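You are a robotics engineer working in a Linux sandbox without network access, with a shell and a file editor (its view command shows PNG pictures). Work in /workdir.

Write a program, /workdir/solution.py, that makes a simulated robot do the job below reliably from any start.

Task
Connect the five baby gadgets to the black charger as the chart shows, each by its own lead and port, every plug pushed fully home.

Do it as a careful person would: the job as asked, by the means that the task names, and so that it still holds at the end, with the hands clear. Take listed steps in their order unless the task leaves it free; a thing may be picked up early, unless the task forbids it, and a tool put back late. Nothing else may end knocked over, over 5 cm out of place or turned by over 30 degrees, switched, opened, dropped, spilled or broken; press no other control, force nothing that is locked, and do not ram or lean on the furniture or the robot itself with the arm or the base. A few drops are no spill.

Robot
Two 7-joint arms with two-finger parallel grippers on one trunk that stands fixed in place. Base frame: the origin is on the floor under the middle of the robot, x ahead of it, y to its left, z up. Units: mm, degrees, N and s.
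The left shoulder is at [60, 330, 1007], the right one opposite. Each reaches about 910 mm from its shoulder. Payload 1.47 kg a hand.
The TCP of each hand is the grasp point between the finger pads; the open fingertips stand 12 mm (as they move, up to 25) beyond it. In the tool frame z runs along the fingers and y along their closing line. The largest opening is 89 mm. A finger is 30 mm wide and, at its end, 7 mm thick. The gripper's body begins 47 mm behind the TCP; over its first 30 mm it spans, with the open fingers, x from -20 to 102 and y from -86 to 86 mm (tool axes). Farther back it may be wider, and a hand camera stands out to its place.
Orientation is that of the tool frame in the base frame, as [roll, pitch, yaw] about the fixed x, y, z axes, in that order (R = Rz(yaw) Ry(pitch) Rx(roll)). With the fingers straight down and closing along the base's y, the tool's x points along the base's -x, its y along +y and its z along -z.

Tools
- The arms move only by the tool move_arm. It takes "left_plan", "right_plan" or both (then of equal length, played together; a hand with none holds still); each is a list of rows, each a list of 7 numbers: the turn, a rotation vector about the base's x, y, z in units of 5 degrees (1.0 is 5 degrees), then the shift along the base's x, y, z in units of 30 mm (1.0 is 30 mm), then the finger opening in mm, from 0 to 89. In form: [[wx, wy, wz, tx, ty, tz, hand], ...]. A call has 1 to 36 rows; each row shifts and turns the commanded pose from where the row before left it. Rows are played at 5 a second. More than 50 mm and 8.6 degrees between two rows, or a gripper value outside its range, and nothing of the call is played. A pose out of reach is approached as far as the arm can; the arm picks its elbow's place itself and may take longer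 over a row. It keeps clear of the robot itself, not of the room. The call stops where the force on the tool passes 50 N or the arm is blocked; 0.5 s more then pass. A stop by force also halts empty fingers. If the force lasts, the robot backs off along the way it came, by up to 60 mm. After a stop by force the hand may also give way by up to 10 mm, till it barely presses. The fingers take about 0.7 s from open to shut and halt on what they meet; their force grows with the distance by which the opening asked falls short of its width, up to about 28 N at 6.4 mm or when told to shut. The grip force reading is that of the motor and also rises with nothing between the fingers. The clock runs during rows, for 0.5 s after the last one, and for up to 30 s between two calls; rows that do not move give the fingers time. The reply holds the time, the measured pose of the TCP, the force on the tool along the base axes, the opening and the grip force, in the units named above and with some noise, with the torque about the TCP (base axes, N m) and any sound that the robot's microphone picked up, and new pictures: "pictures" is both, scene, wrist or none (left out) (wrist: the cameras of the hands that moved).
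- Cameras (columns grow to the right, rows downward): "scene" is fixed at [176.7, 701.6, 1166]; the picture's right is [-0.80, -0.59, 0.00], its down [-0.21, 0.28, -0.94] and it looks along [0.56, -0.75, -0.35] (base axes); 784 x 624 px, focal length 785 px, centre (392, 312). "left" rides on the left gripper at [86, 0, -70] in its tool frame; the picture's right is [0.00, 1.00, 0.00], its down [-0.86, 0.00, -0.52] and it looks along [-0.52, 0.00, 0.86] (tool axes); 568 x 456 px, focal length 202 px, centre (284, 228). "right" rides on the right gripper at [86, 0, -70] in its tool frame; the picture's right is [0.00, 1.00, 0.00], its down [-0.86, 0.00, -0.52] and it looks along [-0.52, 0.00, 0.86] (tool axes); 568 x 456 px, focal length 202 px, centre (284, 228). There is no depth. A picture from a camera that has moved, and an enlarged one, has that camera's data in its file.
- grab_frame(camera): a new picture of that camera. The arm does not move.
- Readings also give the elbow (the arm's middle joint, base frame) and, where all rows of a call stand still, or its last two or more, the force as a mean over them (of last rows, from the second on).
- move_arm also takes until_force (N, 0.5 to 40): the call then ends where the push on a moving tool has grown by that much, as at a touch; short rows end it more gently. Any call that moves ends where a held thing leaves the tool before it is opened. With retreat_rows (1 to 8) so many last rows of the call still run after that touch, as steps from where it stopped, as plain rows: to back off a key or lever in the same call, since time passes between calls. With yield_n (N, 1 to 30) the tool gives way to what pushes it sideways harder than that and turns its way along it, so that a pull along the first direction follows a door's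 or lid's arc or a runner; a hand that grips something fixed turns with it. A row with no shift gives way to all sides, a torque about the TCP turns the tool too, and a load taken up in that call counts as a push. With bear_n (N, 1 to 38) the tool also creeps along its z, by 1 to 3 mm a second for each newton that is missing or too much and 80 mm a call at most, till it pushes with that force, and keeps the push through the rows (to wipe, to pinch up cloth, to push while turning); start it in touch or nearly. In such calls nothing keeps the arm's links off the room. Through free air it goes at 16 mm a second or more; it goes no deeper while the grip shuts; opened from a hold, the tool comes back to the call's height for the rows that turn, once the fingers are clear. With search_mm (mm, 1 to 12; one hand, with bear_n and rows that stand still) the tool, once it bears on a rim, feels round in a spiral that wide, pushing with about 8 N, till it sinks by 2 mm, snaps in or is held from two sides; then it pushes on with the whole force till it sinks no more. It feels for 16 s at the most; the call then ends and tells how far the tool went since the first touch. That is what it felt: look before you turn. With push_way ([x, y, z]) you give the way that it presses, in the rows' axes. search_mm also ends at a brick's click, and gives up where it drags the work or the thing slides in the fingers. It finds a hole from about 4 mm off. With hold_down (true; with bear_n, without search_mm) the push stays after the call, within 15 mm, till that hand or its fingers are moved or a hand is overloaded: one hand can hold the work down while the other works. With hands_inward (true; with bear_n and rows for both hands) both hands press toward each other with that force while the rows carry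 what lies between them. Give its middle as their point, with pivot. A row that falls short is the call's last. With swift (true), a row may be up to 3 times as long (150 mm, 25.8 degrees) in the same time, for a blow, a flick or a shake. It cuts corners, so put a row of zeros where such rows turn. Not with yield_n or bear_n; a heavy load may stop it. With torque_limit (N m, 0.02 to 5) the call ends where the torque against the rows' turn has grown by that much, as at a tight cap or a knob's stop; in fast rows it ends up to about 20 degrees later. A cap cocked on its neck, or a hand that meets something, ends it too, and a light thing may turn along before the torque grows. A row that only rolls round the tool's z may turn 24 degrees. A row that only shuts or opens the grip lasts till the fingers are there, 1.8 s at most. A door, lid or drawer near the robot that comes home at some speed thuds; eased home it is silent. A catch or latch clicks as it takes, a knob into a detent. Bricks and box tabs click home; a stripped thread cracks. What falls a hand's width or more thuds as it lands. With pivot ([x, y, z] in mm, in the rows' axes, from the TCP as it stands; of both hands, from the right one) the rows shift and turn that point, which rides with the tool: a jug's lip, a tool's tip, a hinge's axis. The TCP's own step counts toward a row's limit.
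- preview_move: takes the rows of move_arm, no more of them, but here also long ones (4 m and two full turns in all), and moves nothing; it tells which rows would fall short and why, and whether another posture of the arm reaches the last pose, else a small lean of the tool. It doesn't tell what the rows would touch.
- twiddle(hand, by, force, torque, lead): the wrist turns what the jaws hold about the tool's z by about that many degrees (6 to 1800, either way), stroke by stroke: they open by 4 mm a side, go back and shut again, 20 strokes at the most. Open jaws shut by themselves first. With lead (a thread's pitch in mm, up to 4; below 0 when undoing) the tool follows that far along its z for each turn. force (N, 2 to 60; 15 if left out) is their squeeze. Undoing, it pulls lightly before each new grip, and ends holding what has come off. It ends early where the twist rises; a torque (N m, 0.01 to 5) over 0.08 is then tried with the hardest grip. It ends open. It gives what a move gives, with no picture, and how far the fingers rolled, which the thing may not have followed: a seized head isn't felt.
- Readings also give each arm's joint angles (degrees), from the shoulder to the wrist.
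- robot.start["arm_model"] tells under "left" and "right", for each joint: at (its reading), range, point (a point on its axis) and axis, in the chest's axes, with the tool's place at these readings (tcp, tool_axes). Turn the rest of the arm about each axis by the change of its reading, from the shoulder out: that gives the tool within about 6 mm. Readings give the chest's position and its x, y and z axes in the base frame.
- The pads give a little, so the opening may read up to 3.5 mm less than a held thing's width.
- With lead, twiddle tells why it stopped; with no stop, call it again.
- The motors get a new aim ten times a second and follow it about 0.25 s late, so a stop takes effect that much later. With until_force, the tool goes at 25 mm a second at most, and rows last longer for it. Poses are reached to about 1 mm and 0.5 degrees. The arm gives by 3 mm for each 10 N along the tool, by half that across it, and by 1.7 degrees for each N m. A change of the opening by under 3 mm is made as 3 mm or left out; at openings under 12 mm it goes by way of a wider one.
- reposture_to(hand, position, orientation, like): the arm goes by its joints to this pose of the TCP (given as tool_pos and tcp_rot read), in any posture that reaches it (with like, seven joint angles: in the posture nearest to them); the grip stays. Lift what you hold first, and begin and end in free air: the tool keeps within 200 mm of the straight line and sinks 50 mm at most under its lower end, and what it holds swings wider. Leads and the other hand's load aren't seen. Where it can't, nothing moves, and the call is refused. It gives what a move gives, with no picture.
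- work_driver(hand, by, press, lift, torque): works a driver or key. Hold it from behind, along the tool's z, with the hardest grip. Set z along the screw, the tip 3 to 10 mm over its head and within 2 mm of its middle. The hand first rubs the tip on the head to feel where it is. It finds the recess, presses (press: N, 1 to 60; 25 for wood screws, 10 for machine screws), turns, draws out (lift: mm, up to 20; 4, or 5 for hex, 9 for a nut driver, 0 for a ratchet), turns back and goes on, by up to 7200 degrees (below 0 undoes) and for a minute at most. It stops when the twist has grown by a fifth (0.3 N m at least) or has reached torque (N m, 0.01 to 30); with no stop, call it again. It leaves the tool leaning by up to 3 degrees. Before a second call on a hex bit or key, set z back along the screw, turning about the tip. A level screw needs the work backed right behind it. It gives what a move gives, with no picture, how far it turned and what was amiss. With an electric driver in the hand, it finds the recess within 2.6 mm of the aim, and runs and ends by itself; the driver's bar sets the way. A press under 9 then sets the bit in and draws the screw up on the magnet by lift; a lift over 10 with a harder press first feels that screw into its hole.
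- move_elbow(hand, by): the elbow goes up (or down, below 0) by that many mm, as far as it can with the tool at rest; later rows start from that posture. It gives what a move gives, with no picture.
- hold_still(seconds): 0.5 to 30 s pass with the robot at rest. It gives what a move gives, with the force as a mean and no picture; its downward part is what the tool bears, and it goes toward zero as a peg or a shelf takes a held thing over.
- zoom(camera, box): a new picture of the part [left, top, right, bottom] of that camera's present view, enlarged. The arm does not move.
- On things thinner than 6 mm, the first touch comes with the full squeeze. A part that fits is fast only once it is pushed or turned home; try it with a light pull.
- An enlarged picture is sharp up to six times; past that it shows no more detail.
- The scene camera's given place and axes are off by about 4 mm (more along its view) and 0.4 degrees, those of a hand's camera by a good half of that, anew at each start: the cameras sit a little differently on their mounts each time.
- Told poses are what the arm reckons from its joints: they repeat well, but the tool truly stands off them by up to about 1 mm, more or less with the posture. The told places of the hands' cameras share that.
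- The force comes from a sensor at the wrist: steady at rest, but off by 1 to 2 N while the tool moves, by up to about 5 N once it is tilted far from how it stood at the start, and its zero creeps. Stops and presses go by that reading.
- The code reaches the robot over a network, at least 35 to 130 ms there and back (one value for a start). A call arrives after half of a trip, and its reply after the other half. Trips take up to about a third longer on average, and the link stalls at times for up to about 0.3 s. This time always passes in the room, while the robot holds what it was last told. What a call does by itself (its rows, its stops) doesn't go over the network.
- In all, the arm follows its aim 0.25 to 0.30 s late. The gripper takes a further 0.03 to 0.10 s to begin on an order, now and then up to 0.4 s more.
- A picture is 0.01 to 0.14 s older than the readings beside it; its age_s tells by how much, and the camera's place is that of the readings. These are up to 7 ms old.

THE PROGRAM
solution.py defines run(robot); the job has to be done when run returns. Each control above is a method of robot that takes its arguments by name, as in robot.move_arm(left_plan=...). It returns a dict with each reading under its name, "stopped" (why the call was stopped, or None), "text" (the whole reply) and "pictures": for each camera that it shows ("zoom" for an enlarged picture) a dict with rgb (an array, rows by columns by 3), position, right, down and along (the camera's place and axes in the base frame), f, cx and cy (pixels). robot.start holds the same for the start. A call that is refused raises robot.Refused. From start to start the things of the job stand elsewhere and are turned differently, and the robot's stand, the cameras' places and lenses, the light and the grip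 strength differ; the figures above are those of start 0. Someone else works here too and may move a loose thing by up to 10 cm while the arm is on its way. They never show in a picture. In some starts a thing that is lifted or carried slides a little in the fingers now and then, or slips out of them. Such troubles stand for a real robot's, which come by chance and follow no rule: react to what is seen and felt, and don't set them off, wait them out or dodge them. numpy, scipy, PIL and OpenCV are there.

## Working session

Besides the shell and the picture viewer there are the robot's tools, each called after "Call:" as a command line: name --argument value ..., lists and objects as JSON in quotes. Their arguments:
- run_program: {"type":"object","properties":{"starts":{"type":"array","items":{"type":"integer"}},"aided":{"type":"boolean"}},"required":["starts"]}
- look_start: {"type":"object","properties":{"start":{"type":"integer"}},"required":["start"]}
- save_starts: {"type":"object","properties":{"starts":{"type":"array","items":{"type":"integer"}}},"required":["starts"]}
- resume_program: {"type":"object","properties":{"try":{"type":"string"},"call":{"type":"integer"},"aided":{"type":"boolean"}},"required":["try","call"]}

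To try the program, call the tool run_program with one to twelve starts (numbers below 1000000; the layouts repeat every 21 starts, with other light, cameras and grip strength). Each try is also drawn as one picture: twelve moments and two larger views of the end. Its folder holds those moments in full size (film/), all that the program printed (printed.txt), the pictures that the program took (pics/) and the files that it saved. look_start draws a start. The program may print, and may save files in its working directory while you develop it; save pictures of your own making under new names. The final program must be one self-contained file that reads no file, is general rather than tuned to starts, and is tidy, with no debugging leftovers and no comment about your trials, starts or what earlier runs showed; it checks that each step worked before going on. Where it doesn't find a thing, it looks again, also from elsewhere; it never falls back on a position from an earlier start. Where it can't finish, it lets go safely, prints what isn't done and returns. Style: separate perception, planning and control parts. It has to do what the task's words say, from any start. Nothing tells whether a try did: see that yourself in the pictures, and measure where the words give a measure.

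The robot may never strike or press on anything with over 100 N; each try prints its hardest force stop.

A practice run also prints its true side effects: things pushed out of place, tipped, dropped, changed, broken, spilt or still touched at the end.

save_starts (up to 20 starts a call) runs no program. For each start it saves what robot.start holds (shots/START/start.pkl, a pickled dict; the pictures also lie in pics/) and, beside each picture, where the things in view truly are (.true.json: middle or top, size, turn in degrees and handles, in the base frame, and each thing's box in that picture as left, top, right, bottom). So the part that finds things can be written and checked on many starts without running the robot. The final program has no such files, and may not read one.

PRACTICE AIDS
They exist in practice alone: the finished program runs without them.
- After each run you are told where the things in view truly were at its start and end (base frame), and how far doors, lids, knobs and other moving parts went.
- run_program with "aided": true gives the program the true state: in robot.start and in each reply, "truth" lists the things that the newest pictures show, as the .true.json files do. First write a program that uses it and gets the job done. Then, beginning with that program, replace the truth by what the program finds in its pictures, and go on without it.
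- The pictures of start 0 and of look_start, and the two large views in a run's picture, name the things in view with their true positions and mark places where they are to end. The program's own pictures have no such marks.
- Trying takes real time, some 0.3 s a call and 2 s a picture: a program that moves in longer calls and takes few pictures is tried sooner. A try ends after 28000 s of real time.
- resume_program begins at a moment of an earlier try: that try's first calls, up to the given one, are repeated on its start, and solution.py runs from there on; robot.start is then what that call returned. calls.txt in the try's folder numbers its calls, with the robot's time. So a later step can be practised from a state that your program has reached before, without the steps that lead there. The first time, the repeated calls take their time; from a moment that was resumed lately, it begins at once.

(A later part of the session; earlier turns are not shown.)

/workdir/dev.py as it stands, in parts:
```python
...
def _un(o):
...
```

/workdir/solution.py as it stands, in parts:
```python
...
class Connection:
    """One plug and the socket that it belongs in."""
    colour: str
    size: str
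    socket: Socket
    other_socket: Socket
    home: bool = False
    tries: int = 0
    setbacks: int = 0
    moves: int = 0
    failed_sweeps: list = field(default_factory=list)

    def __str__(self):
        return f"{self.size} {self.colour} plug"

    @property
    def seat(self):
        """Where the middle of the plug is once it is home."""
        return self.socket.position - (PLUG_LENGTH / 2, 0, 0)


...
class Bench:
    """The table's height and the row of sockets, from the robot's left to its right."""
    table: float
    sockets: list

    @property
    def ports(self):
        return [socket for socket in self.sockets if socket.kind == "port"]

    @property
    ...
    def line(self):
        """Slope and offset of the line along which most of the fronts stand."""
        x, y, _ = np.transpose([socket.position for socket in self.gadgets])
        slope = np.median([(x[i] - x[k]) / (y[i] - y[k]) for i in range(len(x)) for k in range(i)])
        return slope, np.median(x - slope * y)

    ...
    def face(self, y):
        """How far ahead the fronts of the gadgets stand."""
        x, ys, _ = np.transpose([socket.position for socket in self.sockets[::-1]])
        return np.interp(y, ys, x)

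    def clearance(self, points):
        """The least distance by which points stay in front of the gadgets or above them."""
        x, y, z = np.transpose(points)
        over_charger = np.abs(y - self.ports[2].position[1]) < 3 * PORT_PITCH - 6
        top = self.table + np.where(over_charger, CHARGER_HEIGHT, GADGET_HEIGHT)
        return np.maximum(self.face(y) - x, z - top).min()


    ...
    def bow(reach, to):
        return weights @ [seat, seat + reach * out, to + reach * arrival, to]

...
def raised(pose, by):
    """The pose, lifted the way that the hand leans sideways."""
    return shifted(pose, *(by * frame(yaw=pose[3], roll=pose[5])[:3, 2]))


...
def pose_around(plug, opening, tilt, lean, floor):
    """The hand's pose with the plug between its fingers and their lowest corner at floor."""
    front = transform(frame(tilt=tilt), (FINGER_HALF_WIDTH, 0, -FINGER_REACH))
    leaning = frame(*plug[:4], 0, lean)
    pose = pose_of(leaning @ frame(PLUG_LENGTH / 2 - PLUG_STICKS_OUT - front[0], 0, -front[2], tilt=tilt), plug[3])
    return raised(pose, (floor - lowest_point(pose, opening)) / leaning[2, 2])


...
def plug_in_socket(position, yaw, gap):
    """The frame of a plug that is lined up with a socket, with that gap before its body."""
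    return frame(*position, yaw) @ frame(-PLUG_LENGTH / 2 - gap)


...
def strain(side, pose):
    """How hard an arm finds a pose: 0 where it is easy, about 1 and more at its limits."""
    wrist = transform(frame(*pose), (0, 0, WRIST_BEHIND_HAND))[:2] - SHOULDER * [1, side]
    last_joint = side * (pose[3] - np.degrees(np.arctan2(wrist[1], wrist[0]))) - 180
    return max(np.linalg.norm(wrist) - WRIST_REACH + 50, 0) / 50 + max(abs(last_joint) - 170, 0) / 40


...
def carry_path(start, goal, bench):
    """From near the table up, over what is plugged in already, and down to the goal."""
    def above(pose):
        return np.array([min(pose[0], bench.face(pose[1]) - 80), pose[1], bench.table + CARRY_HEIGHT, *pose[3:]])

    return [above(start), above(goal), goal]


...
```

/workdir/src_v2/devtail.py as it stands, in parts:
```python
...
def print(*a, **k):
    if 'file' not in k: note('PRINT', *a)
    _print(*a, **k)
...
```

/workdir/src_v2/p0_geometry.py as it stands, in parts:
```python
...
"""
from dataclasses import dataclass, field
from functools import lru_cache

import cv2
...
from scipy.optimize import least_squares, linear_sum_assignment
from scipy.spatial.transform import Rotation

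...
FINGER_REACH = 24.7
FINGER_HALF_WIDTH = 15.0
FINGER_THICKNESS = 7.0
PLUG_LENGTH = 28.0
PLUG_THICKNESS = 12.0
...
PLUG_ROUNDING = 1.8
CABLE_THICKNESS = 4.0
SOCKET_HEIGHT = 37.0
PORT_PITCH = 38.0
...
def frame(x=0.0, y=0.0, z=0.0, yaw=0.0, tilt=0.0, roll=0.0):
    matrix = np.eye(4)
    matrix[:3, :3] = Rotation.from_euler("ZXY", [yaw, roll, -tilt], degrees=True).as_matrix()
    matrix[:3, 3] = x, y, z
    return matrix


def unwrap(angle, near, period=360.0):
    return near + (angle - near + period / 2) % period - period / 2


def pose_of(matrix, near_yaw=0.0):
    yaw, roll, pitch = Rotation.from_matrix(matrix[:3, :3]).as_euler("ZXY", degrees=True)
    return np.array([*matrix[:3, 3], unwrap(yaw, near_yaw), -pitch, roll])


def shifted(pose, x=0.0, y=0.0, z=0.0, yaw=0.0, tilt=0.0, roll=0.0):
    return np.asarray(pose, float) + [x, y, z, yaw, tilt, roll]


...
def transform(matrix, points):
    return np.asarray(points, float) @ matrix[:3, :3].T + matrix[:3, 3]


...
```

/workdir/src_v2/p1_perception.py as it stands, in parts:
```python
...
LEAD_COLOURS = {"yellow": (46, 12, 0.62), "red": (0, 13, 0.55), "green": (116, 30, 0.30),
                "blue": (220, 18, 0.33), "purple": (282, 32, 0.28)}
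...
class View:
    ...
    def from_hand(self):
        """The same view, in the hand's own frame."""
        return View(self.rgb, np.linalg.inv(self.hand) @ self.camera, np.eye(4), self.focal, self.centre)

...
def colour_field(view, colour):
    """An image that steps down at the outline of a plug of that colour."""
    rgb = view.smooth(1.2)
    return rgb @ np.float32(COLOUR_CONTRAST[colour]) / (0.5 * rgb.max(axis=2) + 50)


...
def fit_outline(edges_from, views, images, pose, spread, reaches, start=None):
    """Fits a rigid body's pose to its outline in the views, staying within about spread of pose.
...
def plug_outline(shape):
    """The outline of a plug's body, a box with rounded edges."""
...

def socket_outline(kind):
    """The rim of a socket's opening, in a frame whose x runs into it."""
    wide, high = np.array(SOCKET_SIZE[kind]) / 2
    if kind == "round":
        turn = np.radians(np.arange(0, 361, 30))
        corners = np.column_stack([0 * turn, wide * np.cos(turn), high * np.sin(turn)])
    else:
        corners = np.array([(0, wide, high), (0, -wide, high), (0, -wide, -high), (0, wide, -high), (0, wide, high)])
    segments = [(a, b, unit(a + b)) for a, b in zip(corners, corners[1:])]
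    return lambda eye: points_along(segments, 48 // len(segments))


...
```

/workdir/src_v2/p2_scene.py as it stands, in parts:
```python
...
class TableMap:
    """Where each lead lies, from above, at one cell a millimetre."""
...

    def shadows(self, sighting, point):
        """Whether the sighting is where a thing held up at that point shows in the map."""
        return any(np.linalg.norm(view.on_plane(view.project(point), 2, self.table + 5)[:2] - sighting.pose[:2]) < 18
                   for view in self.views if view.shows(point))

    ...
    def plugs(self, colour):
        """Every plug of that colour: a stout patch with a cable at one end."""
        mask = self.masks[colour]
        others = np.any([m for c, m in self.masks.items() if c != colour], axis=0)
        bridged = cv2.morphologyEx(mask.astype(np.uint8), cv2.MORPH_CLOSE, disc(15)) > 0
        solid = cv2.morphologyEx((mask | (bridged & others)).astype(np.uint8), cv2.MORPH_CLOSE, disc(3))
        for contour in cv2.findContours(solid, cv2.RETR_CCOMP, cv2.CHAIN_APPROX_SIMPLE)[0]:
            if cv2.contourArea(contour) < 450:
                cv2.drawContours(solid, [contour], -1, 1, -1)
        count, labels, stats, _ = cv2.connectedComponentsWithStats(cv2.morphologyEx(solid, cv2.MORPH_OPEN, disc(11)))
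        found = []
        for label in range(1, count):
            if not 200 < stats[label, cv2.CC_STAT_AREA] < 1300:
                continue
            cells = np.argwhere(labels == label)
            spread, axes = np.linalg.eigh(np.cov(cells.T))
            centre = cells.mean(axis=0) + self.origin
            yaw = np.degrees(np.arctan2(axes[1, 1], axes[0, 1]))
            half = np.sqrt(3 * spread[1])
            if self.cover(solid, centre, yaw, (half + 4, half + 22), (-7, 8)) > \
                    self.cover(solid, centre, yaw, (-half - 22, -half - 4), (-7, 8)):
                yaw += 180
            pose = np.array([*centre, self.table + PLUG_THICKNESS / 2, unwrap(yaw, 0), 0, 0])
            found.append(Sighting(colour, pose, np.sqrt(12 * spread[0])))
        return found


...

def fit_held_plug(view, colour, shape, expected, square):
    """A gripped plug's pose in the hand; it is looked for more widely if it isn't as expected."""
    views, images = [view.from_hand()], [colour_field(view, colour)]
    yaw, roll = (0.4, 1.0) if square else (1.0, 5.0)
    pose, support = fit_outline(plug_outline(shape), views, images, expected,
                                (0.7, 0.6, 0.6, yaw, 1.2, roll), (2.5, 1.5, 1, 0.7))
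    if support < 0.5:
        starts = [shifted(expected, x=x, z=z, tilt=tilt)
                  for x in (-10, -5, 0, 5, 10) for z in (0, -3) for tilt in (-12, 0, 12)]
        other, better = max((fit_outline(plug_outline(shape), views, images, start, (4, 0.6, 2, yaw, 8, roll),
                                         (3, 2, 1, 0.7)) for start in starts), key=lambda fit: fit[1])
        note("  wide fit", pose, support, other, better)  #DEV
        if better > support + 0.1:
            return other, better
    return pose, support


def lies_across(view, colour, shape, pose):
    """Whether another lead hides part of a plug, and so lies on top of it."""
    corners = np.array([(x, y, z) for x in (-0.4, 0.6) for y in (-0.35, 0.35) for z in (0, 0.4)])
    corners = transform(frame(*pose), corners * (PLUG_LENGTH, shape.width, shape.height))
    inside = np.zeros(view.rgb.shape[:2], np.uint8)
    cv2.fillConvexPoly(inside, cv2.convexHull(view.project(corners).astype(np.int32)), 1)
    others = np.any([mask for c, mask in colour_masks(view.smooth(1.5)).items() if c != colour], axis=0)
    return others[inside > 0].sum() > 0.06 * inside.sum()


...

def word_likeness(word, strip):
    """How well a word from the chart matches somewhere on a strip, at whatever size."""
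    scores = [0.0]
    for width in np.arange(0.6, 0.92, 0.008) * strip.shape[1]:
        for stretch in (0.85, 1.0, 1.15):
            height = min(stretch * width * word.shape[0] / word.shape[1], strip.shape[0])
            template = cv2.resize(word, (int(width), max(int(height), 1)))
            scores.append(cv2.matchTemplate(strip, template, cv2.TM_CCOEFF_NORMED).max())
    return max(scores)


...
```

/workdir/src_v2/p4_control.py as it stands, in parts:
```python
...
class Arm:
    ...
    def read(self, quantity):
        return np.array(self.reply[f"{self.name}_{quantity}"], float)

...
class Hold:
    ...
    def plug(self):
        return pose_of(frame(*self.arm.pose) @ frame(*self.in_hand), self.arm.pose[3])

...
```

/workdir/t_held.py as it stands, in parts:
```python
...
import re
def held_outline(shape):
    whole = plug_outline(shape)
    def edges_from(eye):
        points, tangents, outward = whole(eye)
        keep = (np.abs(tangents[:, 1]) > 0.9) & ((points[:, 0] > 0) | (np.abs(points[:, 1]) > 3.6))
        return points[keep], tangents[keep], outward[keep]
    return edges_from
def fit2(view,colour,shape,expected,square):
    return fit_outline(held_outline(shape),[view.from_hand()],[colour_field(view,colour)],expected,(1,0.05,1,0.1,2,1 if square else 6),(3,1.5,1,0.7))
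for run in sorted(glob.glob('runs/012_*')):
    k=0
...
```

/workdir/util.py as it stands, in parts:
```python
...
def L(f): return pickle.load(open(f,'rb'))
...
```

```bash
cd /workdir && python - <<'E'
import re
def sub(f,a,b):
    s=open(f).read(); assert a in s,(f,a[:50]); open(f,'w').write(s.replace(a,b,1))
def cut(f,a,b,new):
    s=open(f).read(); i=s.index(a); k=s.index(b,i); open(f,'w').write(s[:i]+new+s[k:])
sub('src/p0_geometry.py','from dataclasses import dataclass, field\nfrom functools import lru_cache\n','from dataclasses import dataclass, field\nfrom itertools import permutations\n')
sub('src/p0_geometry.py','from scipy.spatial.transform','from scipy.spatial import cKDTree\nfrom scipy.spatial.transform')
sub('src/p0_geometry.py','CABLE_THICKNESS = 4.0\n','CORD_THICKNESS = 4.0\nSLEEVE_THICKNESS = 7.2\n')
sub('src/p1_perception.py','def socket_outline(kind):','''def held_outline(shape):
    """The front and rear edges of a gripped plug; its sides blur with their images in the pads."""
    def edges_from(eye):
        points, tangents, outward = plug_outline(shape)(eye)
        clear = (np.abs(tangents[:, 1]) > 0.9) & ((points[:, 0] > 0) | (np.abs(points[:, 1]) > SLEEVE_THICKNESS / 2))
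        return points[clear], tangents[clear], outward[clear]
    return edges_from


def socket_outline(kind):''')
cut('src/p2_scene.py','def fit_held_plug','def lies_across','''def fit_held_plug(view, colour, shape, expected, square):
    """A gripped plug's pose in the hand, and how well the picture bears it out."""
    return fit_outline(held_outline(shape), [view.from_hand()], [colour_field(view, colour)], expected,
                       (1, 0.05, 1, 0.1, 2, 1 if square else 6), (3, 1.5, 1, 0.7))


''')
sub('src/p2_scene.py','''    def shadows(self''','''    def cord_near(self, colour, point):
        """The middle and the yaw of the piece of bare cord next to a point; None if there is none."""
        points = self.points(colour)
        distances = np.linalg.norm(points - point, axis=1)
        if distances.min(initial=np.inf) > 15:
            return None
        piece = points[np.linalg.norm(points - points[distances.argmin()], axis=1) < 15]
        if len(piece) < 40:
            return None
        spread, axes = np.linalg.eigh(np.cov(piece.T))
        return (piece.mean(axis=0), np.degrees(np.arctan2(axes[1, 1], axes[0, 1]))) if spread[0] < 7 else None

    def shadows(self''')
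sub('src/p2_scene.py','a stout patch with a cable at one end','a stout patch with a cord at one end')
E
cat > src/p3_planning.py <<'E'
# ---------------------------------------------------------------------------------------------
# Planning: what goes where, and in which order
# ---------------------------------------------------------------------------------------------

CHARGER_HEIGHT = 74.0
GADGET_HEIGHT = 165.0
# A depth is a distance in front of the row of sockets.
TABLE_DEPTH = 200.0
HANGING_DEPTH = 80.0
BEND_DEPTH = 130.0
MOST_DRAGS = 4


@dataclass(eq=False)
class Connection:
    """One plug and the socket that it belongs in."""
    colour: str
    size: str
    socket: Socket
    home: bool = False
    tries: int = 0

    def __str__(self):
        return f"{self.size} {self.colour} plug"

    @property
    def seat(self):
        """Where the middle of the plug is once it is home."""
        return self.socket.position - (PLUG_LENGTH / 2, 0, 0)


@dataclass(eq=False)
class Lead:
    """A lead with its two connections, and the places at which taking hold of it has failed."""
    colour: str
    ends: tuple
    length: float = 250.0
    drags: int = 0
    bad_places: list = field(default_factory=list)

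    def __str__(self):
        return f"{self.colour} lead"

    def other(self, end):
        return self.ends[self.ends[0] is end]

    @property
    def tether(self):
        """How far the loose plug can lie from the bend of the cord that leaves the other one's socket."""
        return np.sqrt((self.length - 57) ** 2 - (BEND_DEPTH - PLUG_LENGTH / 2) ** 2)

    def loop(self):
        """How the cord will lie once both plugs are home."""
        first, last = (end.seat[:2] for end in self.ends)
        share = np.linspace(0, 1, 80)[:, None]
        weights = (1 - share) ** (3, 2, 1, 0) * share ** (0, 1, 2, 3) * (1, 3, 3, 1)
        bows = [weights @ [first, first - (out, 0), last - (out, 0), last] for out in range(100, 260, 10)]
        return min(bows, key=lambda bow: abs(np.linalg.norm(np.diff(bow, axis=0), axis=1).sum() + 8 - self.length))


@dataclass
class Bench:
    """The table's height and the row of sockets, from the robot's left to its right."""
    table: float
    sockets: list

    @property
    def ports(self):
        return [socket for socket in self.sockets if socket.kind == "port"]

    @property
    def gadgets(self):
        return [socket for socket in self.sockets if socket.kind != "port"]

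    @property
    def middle(self):
        return (self.sockets[0].position[1] + self.sockets[-1].position[1]) / 2

    @property
    def line(self):
        """Slope and offset of the line along which most of the fronts stand."""
        x, y, _ = np.transpose([socket.position for socket in self.gadgets])
        slope = np.median([(x[i] - x[k]) / (y[i] - y[k]) for i in range(len(x)) for k in range(i)])
        return slope, np.median(x - slope * y)

    @property
    def yaw(self):
        return -np.degrees(np.arctan(self.line[0]))

    def stands_out(self, socket):
        return np.polyval(self.line, socket.position[1]) - socket.position[0] > 2.5

    def face(self, y):
        """How far ahead the fronts of the gadgets stand."""
        x, ys, _ = np.transpose([socket.position for socket in self.sockets[::-1]])
        return np.interp(y, ys, x)

    def depth(self, points):
        return self.face(points[..., 1]) - points[..., 0]

    def clearance(self, points):
        """The least distance by which points stay in front of the gadgets or above them."""
        over_charger = np.abs(points[:, 1] - self.ports[2].position[1]) < 3 * PORT_PITCH - 6
        top = self.table + np.where(over_charger, CHARGER_HEIGHT, GADGET_HEIGHT)
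        return np.maximum(self.depth(points), points[:, 2] - top).min()


def assign_sockets(chart, bench):
    """The leads with the sockets that the chart gives them; None if its names can't be told apart."""
    likeness = np.array([[word_likeness(word, socket.label) for socket in bench.gadgets] for _, word in chart])
    rows, columns = linear_sum_assignment(-likeness)
    note("likeness", columns, (100 * likeness[rows, columns]).round())  #DEV
    if np.sort(likeness[rows, columns])[1] < 0.6:
        return None
    return [Lead(colour, (Connection(colour, "large", port), Connection(colour, "small", bench.gadgets[column])))
            for (colour, _), port, column in zip(chart, bench.ports, columns)]


def nearness(places, points, margin):
    """1 for places within the margin of any of the points, and 0 for those well beyond it."""
    if len(points) == 0:
        return np.zeros(places.shape[:-1])
    return np.exp(-(np.maximum(cKDTree(points).query(places)[0] - margin, 0) / 11) ** 2)


def ramp(value, start, width):
    return np.maximum((value - start) / width, 0)


def hanging_leg(connection):
    """Points under the part of a plugged-in cord that doesn't rest on the table."""
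    return connection.socket.position[:2] - np.outer(np.arange(0, HANGING_DEPTH, 5), (1, 0))


def bend(connection):
    return connection.socket.position[:2] - (BEND_DEPTH, 0)


@dataclass
class Obstacle:
    """A lead as it is in the way of the others: (points, margin, weight) parts, and its loop if closed."""
    parts: list
    loop: np.ndarray = None

    def crowding(self, places):
        return np.max([weight * nearness(places, points, margin) for points, margin, weight in self.parts], axis=0)

    def encloses(self, places):
        x, y = self.loop[np.argsort(self.loop[:, 1])].T
        return places[..., 0] > np.interp(places[..., 1], y, x, left=np.inf, right=np.inf) - 6

    def snag(self, places, anchors, goal):
        """How badly a cord from places to anchors, lying under the loop, would wrap it on the way to goal."""
        if self.loop is None:
            return 0.0
        cords = np.linspace(places, anchors + 0 * places, 16)
        doubled_back = (cords[..., 1] - goal[1]) * np.sign(places[:, 1] - goal[1])
        passed = self.encloses(cords) & (np.abs(cords[..., 1] - goal[1]) < np.abs(places[:, 1] - goal[1]) + 1)
        return np.minimum(ramp(np.max(doubled_back * passed, axis=0), 10, 60), 1.2)


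@dataclass
class Drag:
    """Taking a lead by its cord, at grip, and shifting it."""
    lead: Lead
    grip: np.ndarray
    shift: np.ndarray


class Forecast:
    """Finds the order of the leads in which their loops bury and snag the later ones least.

    places holds where the plug of each open connection lies. A trouble of 1 is about a failed try.
    """

    def __init__(self, leads, places, table_map, bench):
        self.places, self.table_map, self.bench = places, table_map, bench
        self.open = [lead for lead in leads if any(end in places for end in lead.ends)]
        self.now = {lead: self.as_it_lies(lead) for lead in leads}
        self.closed = {lead: Obstacle([(lead.loop(), 16, 1.0), *((hanging_leg(end), 20, 1.5) for end in lead.ends)],
                                      lead.loop()) for lead in self.open}
        self.troubles = {lead: self.trouble(lead, {end: places[end][None] for end in lead.ends if end in places})
                         for lead in self.open}
        self.totals = {order: sum(self.least(lead, order[:index]) for index, lead in enumerate(order))
                       for order in permutations(self.open)}
        self.order = min(self.totals, key=self.totals.get)
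        note("order", *[f"{lead.colour[0]}:" + "/".join(f"{e.size[0]}{v[0]:.1f}" for e, v in self.troubles[lead](self.order[:i]).items()) for i, lead in enumerate(self.order)])  #DEV

    def as_it_lies(self, lead):
        home = [end for end in lead.ends if end.home]
        cord = self.table_map.points(lead.colour)
        cord = cord[self.bench.depth(cord) > HANGING_DEPTH - 20] if len(home) == 2 else cord
        parts = [(cord, 14, 1.0) if home else (cord, 11, 0.35),
                 ([self.places[end] for end in lead.ends if end in self.places], 25, 1.0),
                 *((hanging_leg(end), 20, 1.5) for end in home)]
        return Obstacle(parts, lead.loop() if len(home) == 2 else None)

    def awkwardness(self, lead, places):
        """The trouble of taking hold at places, whatever the other leads do."""
        depth = self.bench.depth(places)
        return (np.minimum(ramp(-depth, -44, 12), 1.5) + ramp(-depth, -64, 150) + ramp(depth, TABLE_DEPTH - 15, 15)
                + ramp(np.abs(places[:, 1] - self.bench.middle), 470, 40)
                + sum(0.7 * nearness(places, [bad], 12) for bad in lead.bad_places))

    def trouble(self, lead, places):
        """For candidate places of a lead's loose plugs: a function that, given the leads that are closed
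        before it, tells the trouble of beginning with either end."""
        others = [other for other in self.now if other is not lead]
        own, by_other = {}, {}
        for first, place in places.items():
            second = lead.other(first)
            picks = [(first, place, places.get(second, bend(second)))]
            own[first] = 0.0
            if second in places:
                offset = places[second] - bend(first)
                distance = np.linalg.norm(offset, axis=1)
                trailed = bend(first) + offset * np.minimum(lead.tether / distance, 1)[:, None]
                picks.append((second, trailed, bend(first)))
                # A slack cord pushes the loose plug about, and a taut one trails it past the others.
                own[first] = (np.minimum(ramp(lead.tether - distance, 25, 110), 0.7)
                              + ramp(distance, lead.tether, 1000))
            own[first] += sum(self.awkwardness(lead, at) for _, at, _ in picks)
            for other in others:
                by_other[first, other] = [
                    sum(obstacle.crowding(at) + obstacle.snag(at, anchor, end.seat) for end, at, anchor in picks)
                    for obstacle in (self.now[other], self.closed.get(other, self.now[other]))]
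        delay = 0.3 * any(end.home for end in lead.ends)
        return lambda before: {first: own[first] + delay * len(before)
                               + sum(by_other[first, other][other in before] for other in others) for first in places}

    def least(self, lead, before):
        return min(self.troubles[lead](before).values())[0]

    def drags(self, lead):
        """The grips and shifts of all drags of a lead, their own trouble, and where they leave its plugs."""
        loose = [end for end in lead.ends if end in self.places]
        cord = self.table_map.points(lead.colour)
        cord = cord[np.unique(cord // 16, axis=0, return_index=True)[1]]
        to_plug = cKDTree([self.places[end] for end in loose]).query(cord)[0]
        cord = cord[(to_plug > 40) & (to_plug < 190)]
        steps = np.array([(x, y) for x in range(-90, 91, 15) for y in range(-200, 201, 20) if np.hypot(x, y) > 25])
        grips, shifts = np.repeat(cord, len(steps), axis=0), np.tile(steps, (len(cord), 1))
        goals = grips + shifts
        others = [obstacle for other, obstacle in self.now.items() if other is not lead]
        legs = [point for other in self.now for end in other.ends if end.home for point in hanging_leg(end)]
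        effort = (0.4 + 0.001 * np.linalg.norm(shifts, axis=1) + self.awkwardness(lead, grips)
                  + self.awkwardness(lead, goals) + 1.5 * nearness(np.linspace(grips, goals, 8), legs, 20).max(axis=0)
                  + sum(2 * obstacle.crowding(grips) + 0.5 * obstacle.crowding(goals)
                        + obstacle.snag(grips, goals, grips.mean(axis=0)) * 0 for obstacle in others))
        places = {}
        for end in lead.ends:
            if end in loose:
                piece = np.linalg.norm(self.places[end] - grips, axis=1)
                offset = self.places[end] - goals
                distance = np.maximum(np.linalg.norm(offset, axis=1), 1)
                trailed = goals + offset * np.minimum(piece / distance, 1)[:, None]
                # A short piece of cord is stiff enough to push its plug along; a long one bows.
                places[end] = np.where(piece[:, None] < 90, self.places[end] + shifts, trailed)
                effort += (piece >= 90) * ramp(piece - distance, 30, 120)
                effort += 0.5 * sum(obstacle.crowding(places[end]) for obstacle in others)
            elif end.home:
                piece = lead.length - np.linalg.norm(self.places[loose[0]] - grips, axis=1)
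                effort += ramp(np.linalg.norm(goals - end.seat[:2], axis=1) - piece, -55, 15)
        return grips, shifts, effort, places

    def next_action(self):
        """The connection to make next, or a drag that is better done first."""
        first = self.troubles[self.order[0]](())
        best, action = self.totals[self.order], min(first, key=lambda end: first[end][0])
        for lead in self.open:
            if lead.drags >= MOST_DRAGS:
                continue
            rest = {}
            for order, total in self.totals.items():
                before = frozenset(order[:order.index(lead)])
                rest[before] = min(rest.get(before, np.inf), total - self.least(lead, before))
            grips, shifts, effort, places = self.drags(lead)
            if len(grips) == 0:
                continue
            trouble = self.trouble(lead, places)
            totals = effort + np.min([cost + value for before, cost in rest.items()
                                      for value in trouble(before).values()], axis=0)
            index = totals.argmin()
            if totals[index] < best:
                note("  better", lead, grips[index], shifts[index], round(effort[index], 2), round(best, 2), round(totals[index], 2))  #DEV
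                best, action = totals[index], Drag(lead, grips[index], shifts[index])
        return action


# ---------------------------------------------------------------------------------------------
# Planning: grasps and paths
# ---------------------------------------------------------------------------------------------

SHOULDER = np.array([60.0, 330.0])
WRIST_BEHIND_HAND = 245.0
WRIST_REACH = 715.0
# The hand leans back from the gadgets, which are taller than the charger.
GRASP_TILT = {"large": 4.0, "small": 12.0}
PLUG_STICKS_OUT = 4.5
CARRY_HEIGHT = 82.0
STAND_OFF = 30.0


@dataclass
class Grasp:
    pose: np.ndarray
    opening: float
    cost: float


def raised(pose, by):
    """The pose, lifted the way that the hand leans sideways."""
    return shifted(pose, *(by * frame(yaw=pose[3], roll=pose[5])[:3, 2]))


def hand_hull(pose, opening):
    """The outermost points of a hand."""
    half = opening / 2
    profile = [(15, half + 7, -FINGER_REACH), (15, half + 18, 20), (12, half + 28, 28), (12, half + 37, 35),
               (12, 0.5 * half + 50, 38), (12, 0.6 * half + 57, 41), (20, 53, 47), (20, 53, 110)]
    points = [(fore * x, side * y, z) for x, y, z in profile for fore in (1, -1) for side in (1, -1)]
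    points += [(x, side * 20, z) for x, z in ((58, 80), (-108, 63)) for side in (1, -1)]
    return transform(frame(*pose), points)


def pose_around(plug, opening, tilt, lean, floor):
    """The hand's pose with the plug between its fingers and their lowest corner at floor."""
    front = transform(frame(tilt=tilt), (FINGER_HALF_WIDTH, 0, -FINGER_REACH))
    leaning = frame(*plug[:4], 0, lean)
    pose = pose_of(leaning @ frame(PLUG_LENGTH / 2 - PLUG_STICKS_OUT - front[0], 0, -front[2], tilt=tilt), plug[3])
    return raised(pose, (floor - hand_hull(pose, opening)[:, 2].min()) / leaning[2, 2])


def plan_grasp(thing, width, tilt, bench, cords=(), plugs=()):
    """The best way to put the fingers round a plug or a cord of that width; None if there is no room.

    cords and plugs are points on those of the other leads.
    """
    def under_fingers(points, opening):
        x, y = ((np.reshape(points, (-1, 2)) - thing[:2]) @ frame(yaw=thing[3])[:2, :2]).T
        middle = PLUG_LENGTH / 2 - PLUG_STICKS_OUT - FINGER_HALF_WIDTH
        return np.sum((np.abs(x - middle) < FINGER_HALF_WIDTH + 1) & (np.abs(y) < opening / 2 + FINGER_THICKNESS + 1))

    options = []
    for lean in (0, 4, -4, 8, -8, 12, -12, 16, -16):
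        for play in (12, 8, 5):
            opening = width + play + 6 * abs(np.sin(np.radians(lean)))
            pose = pose_around(thing, opening, tilt, lean, bench.table)
            if bench.clearance(hand_hull(pose, opening)) > 2.5 and under_fingers(plugs, opening) < 12:
                hindrance = np.sqrt(under_fingers(cords, opening)) + under_fingers(plugs, opening)
                options.append(Grasp(pose, opening, 0.5 * abs(lean) + 0.2 * (12 - play) + 0.5 * hindrance))
    return min(options, key=lambda grasp: grasp.cost, default=None)


def other_leads(table_map, colour):
    """Points on the cords, and points on the plugs, of all leads but this one."""
    others = [other for other in LEAD_COLOURS if other != colour]
    plugs = [transform(frame(*plug.pose), (x, y, 0))[:2] for other in others for plug in table_map.plugs(other)
             for x in range(-14, 22) for y in np.arange(1 - plug.breadth / 2, plug.breadth / 2)]
    return np.concatenate([table_map.points(other) for other in others]), plugs


def rolling_path(plug, way, table):
    """Poses in which the fingertips take a plug that stands on its side and lay it on its broad face."""
    start = pose_around(plug, PLUG_THICKNESS, 0, 0, table + 7.5)
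    hand = np.linalg.inv(frame(*plug[:4])) @ frame(*start)

    def rolled(angle, height):
        pose = pose_of(frame(*plug[:4], 0, way * angle) @ hand, plug[3])
        return shifted(pose, z=table + height - hand_hull(pose, PLUG_THICKNESS + 8)[:, 2].min())

    # It is turned farther than needed at first, so that the whole lead turns over with it.
    return [start, rolled(0, 25), rolled(45, 22), rolled(80, 14), rolled(54, 14), rolled(54, -1)]


def plug_in_socket(position, yaw, gap):
    """The frame of a plug that is lined up with a socket, with that gap before its body."""
    return frame(*position, yaw) @ frame(-PLUG_LENGTH / 2 - gap)


def unwound_yaw(lead, connection, yaw):
    """The plug's yaw, counted so that turning it to zero lays its cord in a plain bow."""
    return unwrap(yaw, 45 * np.sign(connection.seat[1] - lead.other(connection).seat[1]))


def strain(side, pose):
    """How hard an arm finds a pose: 0 where it is easy, about 1 and more at its limits."""
    wrist = transform(frame(*pose), (0, 0, WRIST_BEHIND_HAND))[:2] - SHOULDER * [1, side]
    last_joint = side * (pose[3] - np.degrees(np.arctan2(wrist[1], wrist[0]))) - 180
    return max(np.linalg.norm(wrist) - WRIST_REACH + 50, 0) / 50 + max(abs(last_joint) - 170, 0) / 40


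def ways_to_reach(paths):
    """(side, path) for the paths with whole turns added to their yaw, the easiest first."""
    ways = [(side, [shifted(pose, yaw=turn) for pose in path])
            for path in paths for side in (1, -1) for turn in (-360, 0, 360)]
    costs = [np.mean([strain(side, pose) - 3e-5 * side * pose[1] for pose in path]) for side, path in ways]
    return [ways[index] for index in np.argsort(costs, kind="stable") if costs[index] < 2]


def carry_path(start, goal, bench):
    """From near the table up, over what is plugged in already, and down to the goal."""
    def above(pose):
        return np.array([min(pose[0], bench.face(pose[1]) - 80), pose[1], bench.table + CARRY_HEIGHT, *pose[3:]])

    return [above(start), above(goal), goal]


E
python - <<'E'
s=open('/workdir/src/p3_planning.py').read()
s=s.replace('''0.5 * obstacle.crowding(goals)
                        + obstacle.snag(grips, goals, grips.mean(axis=0)) * 0 for obstacle in others))''','''0.5 * obstacle.crowding(goals) for obstacle in others))''')
open('/workdir/src/p3_planning.py','w').write(s)
E
cat > t_plan.py <<'E'
exec(open('dev.py').read())
import ast
def note(*a): print('  ',*a)
def load(run,i):
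    f=sorted(glob.glob(f'runs/{run}*/d*_survey.pkl'))[i]; raw=L(f)
    views=_un(raw['views']); b=_un(raw['bench']); conn=raw['connections']
    sock=lambda d:[s for s in b.sockets if np.allclose(s.position,d['position'])][0]
    leads=[Lead(conn[k]['colour'],tuple(Connection(c['colour'],c['size'],sock(c['socket']),c['home']) for c in conn[k:k+2])) for k in range(0,10,2)]
    face=b.face(b.middle); m=TableMap(views,b.table,(face-260,b.middle-560),(face-4,b.middle+560))
    places={}
    for l in leads:
        l.length=dict(yellow=294,blue=425,green=423,red=295,purple=444)[l.colour]
        ss=sorted([s for s in m.plugs(l.colour) if not any(e.home and m.shadows(s,e.seat) for e in l.ends)],key=lambda s:-s.breadth)
        for e,s in zip([e for e in l.ends if not e.home],ss): places[e]=s.pose[:2]
    return leads,places,m,b
if __name__=='__main__':
  for run,i in [('012_start0',0),('012_start4',0),('012_start5',0),('012_start12',0),('012_start13',0),('012_start19',0),('012_start4',1),('012_start4',12),('012_start4',19),('012_start4',21)]:
    print(run,i); a=load(run,i); t=time.time(); act=Forecast(*a).next_action(); print('   ->',act if isinstance(act,Connection) else (str(act.lead),act.grip,act.shift),round(time.time()-t,1))
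E
python t_plan.py
```

```text
012_start0 0
   order y:l0.0/s0.0 b:l0.9/s0.1 r:l0.2/s0.7 p:l0.5/s0.3 g:l2.2/s0.5
   -> small yellow plug 1.6
012_start4 0
   order y:l0.1/s0.1 b:l3.4/s2.9 r:l0.3/s0.6 g:l1.8/s0.5 p:l0.0/s0.0
     better yellow lead [640.22  80.42] [-60 -80] 0.69 3.79 2.45
     better blue lead [613.22 144.42] [-45 200] 0.73 2.45 1.61
   -> ('blue lead', array([613.22, 144.42]), array([-45, 200])) 1.6
012_start5 0
   order y:l0.4/s0.1 b:l1.0/s0.4 r:l1.2/s0.8 g:l4.6/s3.2 p:l0.2/s0.1
     better blue lead [611.23 320.62] [-90 140] 0.62 4.55 3.14
     better green lead [ 583.23 -111.38] [  45 -180] 1.16 3.14 2.78
   -> ('green lead', array([ 583.23, -111.38]), array([  45, -180])) 1.4
012_start12 0
   order y:l0.6/s1.0 b:l1.1/s0.5 r:l0.6/s0.8 g:l4.3/s1.8 p:l0.3/s0.1
     better yellow lead [628.2  64.9] [-90 -80] 0.9 3.61 3.37
     better blue lead [578.2 222.9] [-60 200] 0.78 3.37 3.15
     better green lead [ 592.2 -207.1] [ -75 -120] 0.65 3.15 2.53
   -> ('green lead', array([ 592.2, -207.1]), array([ -75, -120])) 1.5
012_start13 0
   order b:l0.8/s0.5 r:l0.4/s0.8 g:l1.2/s2.4 y:l3.3/s3.5 p:l0.2/s0.1
     better yellow lead [561.81 255.24] [-60  40] 1.0 5.51 4.03
     better green lead [578.81 -31.76] [-75 -60] 1.29 4.03 3.43
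   -> ('green lead', array([578.81, -31.76]), array([-75, -60])) 1.6
012_start19 0
   order b:l1.2/s0.3 y:l1.4/s1.4 r:l1.6/s1.1 g:l3.8/s1.9 p:l0.2/s0.1
     better yellow lead [560.34 256.2 ] [-45 -40] 0.5 4.83 4.15
     better green lead [ 560.34 -127.8 ] [   0 -180] 0.63 4.15 3.7
   -> ('green lead', array([ 560.34, -127.8 ]), array([   0, -180])) 1.7
012_start4 1
   order y:l0.7/s0.7 b:l3.4/s3.9 r:l2.3 g:l1.8/s0.5 p:l0.0/s0.0
     better yellow lead [626.22 271.42] [-90  80] 0.71 6.94 5.22
     better blue lead [ 599.22 -191.58] [ -90 -120] 0.57 5.22 3.83
   -> ('blue lead', array([ 599.22, -191.58]), array([ -90, -120])) 1.7
012_start4 12
   order y:l0.6 b:l2.2/s1.3 r:l2.1 g:l5.1/s1.8 p:l1.2
     better blue lead [ 626.22 -287.58] [-90 -20] 0.55 7.06 5.5
   -> ('blue lead', array([ 626.22, -287.58]), array([-90, -20])) 1.4
012_start4 19
   order b:l2.4/s1.5 r:l2.1 p:l0.6 g:l0.4/s0.8
     better blue lead [ 631.22 -303.58] [-90  40] 1.47 4.62 4.56
     better red lead [619.22   0.42] [ -90 -140] 0.62 4.56 3.46
   -> ('red lead', array([619.22,   0.42]), array([ -90, -140])) 1.3
012_start4 21
   order r:l1.0 b:l2.5 p:l0.6 g:l1.1/s1.1
     better blue lead [564.22  48.42] [-60 100] 0.59 5.21 3.6
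   -> ('blue lead', array([564.22,  48.42]), array([-60, 100])) 0.8
```

```bash
cd /workdir && ls && wc -l src/*.py && cat build.py && cat src/p0_geometry.py
```

```text
an1.py
an2.py
base0.py
base1.py
build.py
cal1.py
dev.py
ev.py
inits.py
kin.py
lg.sh
mont.py
pa.py
pics
runs
shots
show.py
solution.py
src
src_v1
src_v2
st.py
start0
t.py
t_held.py
t_plan.py
util.py
v
x1.py
x2.py
   55 src/devtail.py
  100 src/p0_geometry.py
  211 src/p1_perception.py
  276 src/p2_scene.py
  407 src/p3_planning.py
  249 src/p4_control.py
  424 src/p5_job.py
 1722 total
import sys,glob,re
core=''.join(open(f).read() for f in sorted(glob.glob('src/p[0-9]*.py')))
a=sys.argv[1:]
if a and a[0]=='final':
    out=''.join(l for l in core.splitlines(True) if not l.rstrip().endswith('#DEV'))
else:
    res='None'
    if len(a)>=2:
        res=[l for l in open(f'runs/{a[0]}/states.txt') if l.split()[0]==a[1]][0].split(' ',1)[1]
    out=core+open('src/devtail.py').read()+f'\nRESUME={res}\n'
    if len(a)>=3: out+=open(a[2]).read()
compile(out,'solution.py','exec'); open('solution.py','w').write(out); print(len(out.splitlines()),'lines')
"""Connects five gadgets to a charger, each by the lead and the port that the chart names.

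Units are mm, degrees and N. A pose is (x, y, z, yaw, tilt, roll). In a hand's own frame x points
the way a held plug points, y along the closing line and z up the fingers; in a plug's own frame
x points to its metal tip and z up.
"""
from dataclasses import dataclass, field
from itertools import permutations

import cv2
import numpy as np
from scipy.optimize import least_squares, linear_sum_assignment
from scipy.spatial import cKDTree
from scipy.spatial.transform import Rotation


# ---------------------------------------------------------------------------------------------
# Geometry and dimensions
# ---------------------------------------------------------------------------------------------

TOOL_TO_HAND = np.diag([-1.0, 1.0, -1.0])
CAMERA_MOUNT = np.array([[0.0, 0.8563, 0.5165, -85.5],
                         [1.0, 0.0, 0.0, 0.0],
                         [0.0, 0.5165, -0.8563, 70.0],
                         [0.0, 0.0, 0.0, 1.0]])
PICTURE_SIZE = np.array([568, 456])
WIDE_OPEN = 89.0
FINGER_REACH = 24.7
FINGER_HALF_WIDTH = 15.0
FINGER_THICKNESS = 7.0

PLUG_LENGTH = 28.0
PLUG_THICKNESS = 12.0
PLUG_WIDTH = {"large": 18.0, "small": 14.0}
PLUG_ROUNDING = 1.8
CORD_THICKNESS = 4.0
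SLEEVE_THICKNESS = 7.2
SOCKET_HEIGHT = 37.0
PORT_PITCH = 38.0
SOCKET_SIZE = {"port": (13.0, 5.5), "flat": (9.0, 3.4), "round": (6.3, 6.3)}
TIP_LENGTH = {"port": 9.0, "flat": 6.5, "round": 10.0}


@dataclass(frozen=True)
class Shape:
    """A plug's body, as it lies."""
    size: str
    on_side: bool = False

    @property
    def width(self):
        return PLUG_THICKNESS if self.on_side else PLUG_WIDTH[self.size]

    @property
    def height(self):
        return PLUG_WIDTH[self.size] if self.on_side else PLUG_THICKNESS


class Setback(Exception):
    """A step did not work out; the job may try it again."""


def frame(x=0.0, y=0.0, z=0.0, yaw=0.0, tilt=0.0, roll=0.0):
    matrix = np.eye(4)
    matrix[:3, :3] = Rotation.from_euler("ZXY", [yaw, roll, -tilt], degrees=True).as_matrix()
    matrix[:3, 3] = x, y, z
    return matrix


def unwrap(angle, near, period=360.0):
    return near + (angle - near + period / 2) % period - period / 2


def pose_of(matrix, near_yaw=0.0):
    yaw, roll, pitch = Rotation.from_matrix(matrix[:3, :3]).as_euler("ZXY", degrees=True)
    return np.array([*matrix[:3, 3], unwrap(yaw, near_yaw), -pitch, roll])


def shifted(pose, x=0.0, y=0.0, z=0.0, yaw=0.0, tilt=0.0, roll=0.0):
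    return np.asarray(pose, float) + [x, y, z, yaw, tilt, roll]


def advanced(pose, ahead, up=0.0):
    """The pose, moved level along its own heading, and up."""
    return shifted(pose, *(ahead * frame(yaw=pose[3])[:2, 0]), up)


def transform(matrix, points):
    return np.asarray(points, float) @ matrix[:3, :3].T + matrix[:3, 3]


def unit(vectors):
    return vectors / np.linalg.norm(vectors, axis=-1, keepdims=True)


def disc(diameter):
    size = int(diameter) // 2 * 2 + 1
    return cv2.getStructuringElement(cv2.MORPH_ELLIPSE, (size, size))
```

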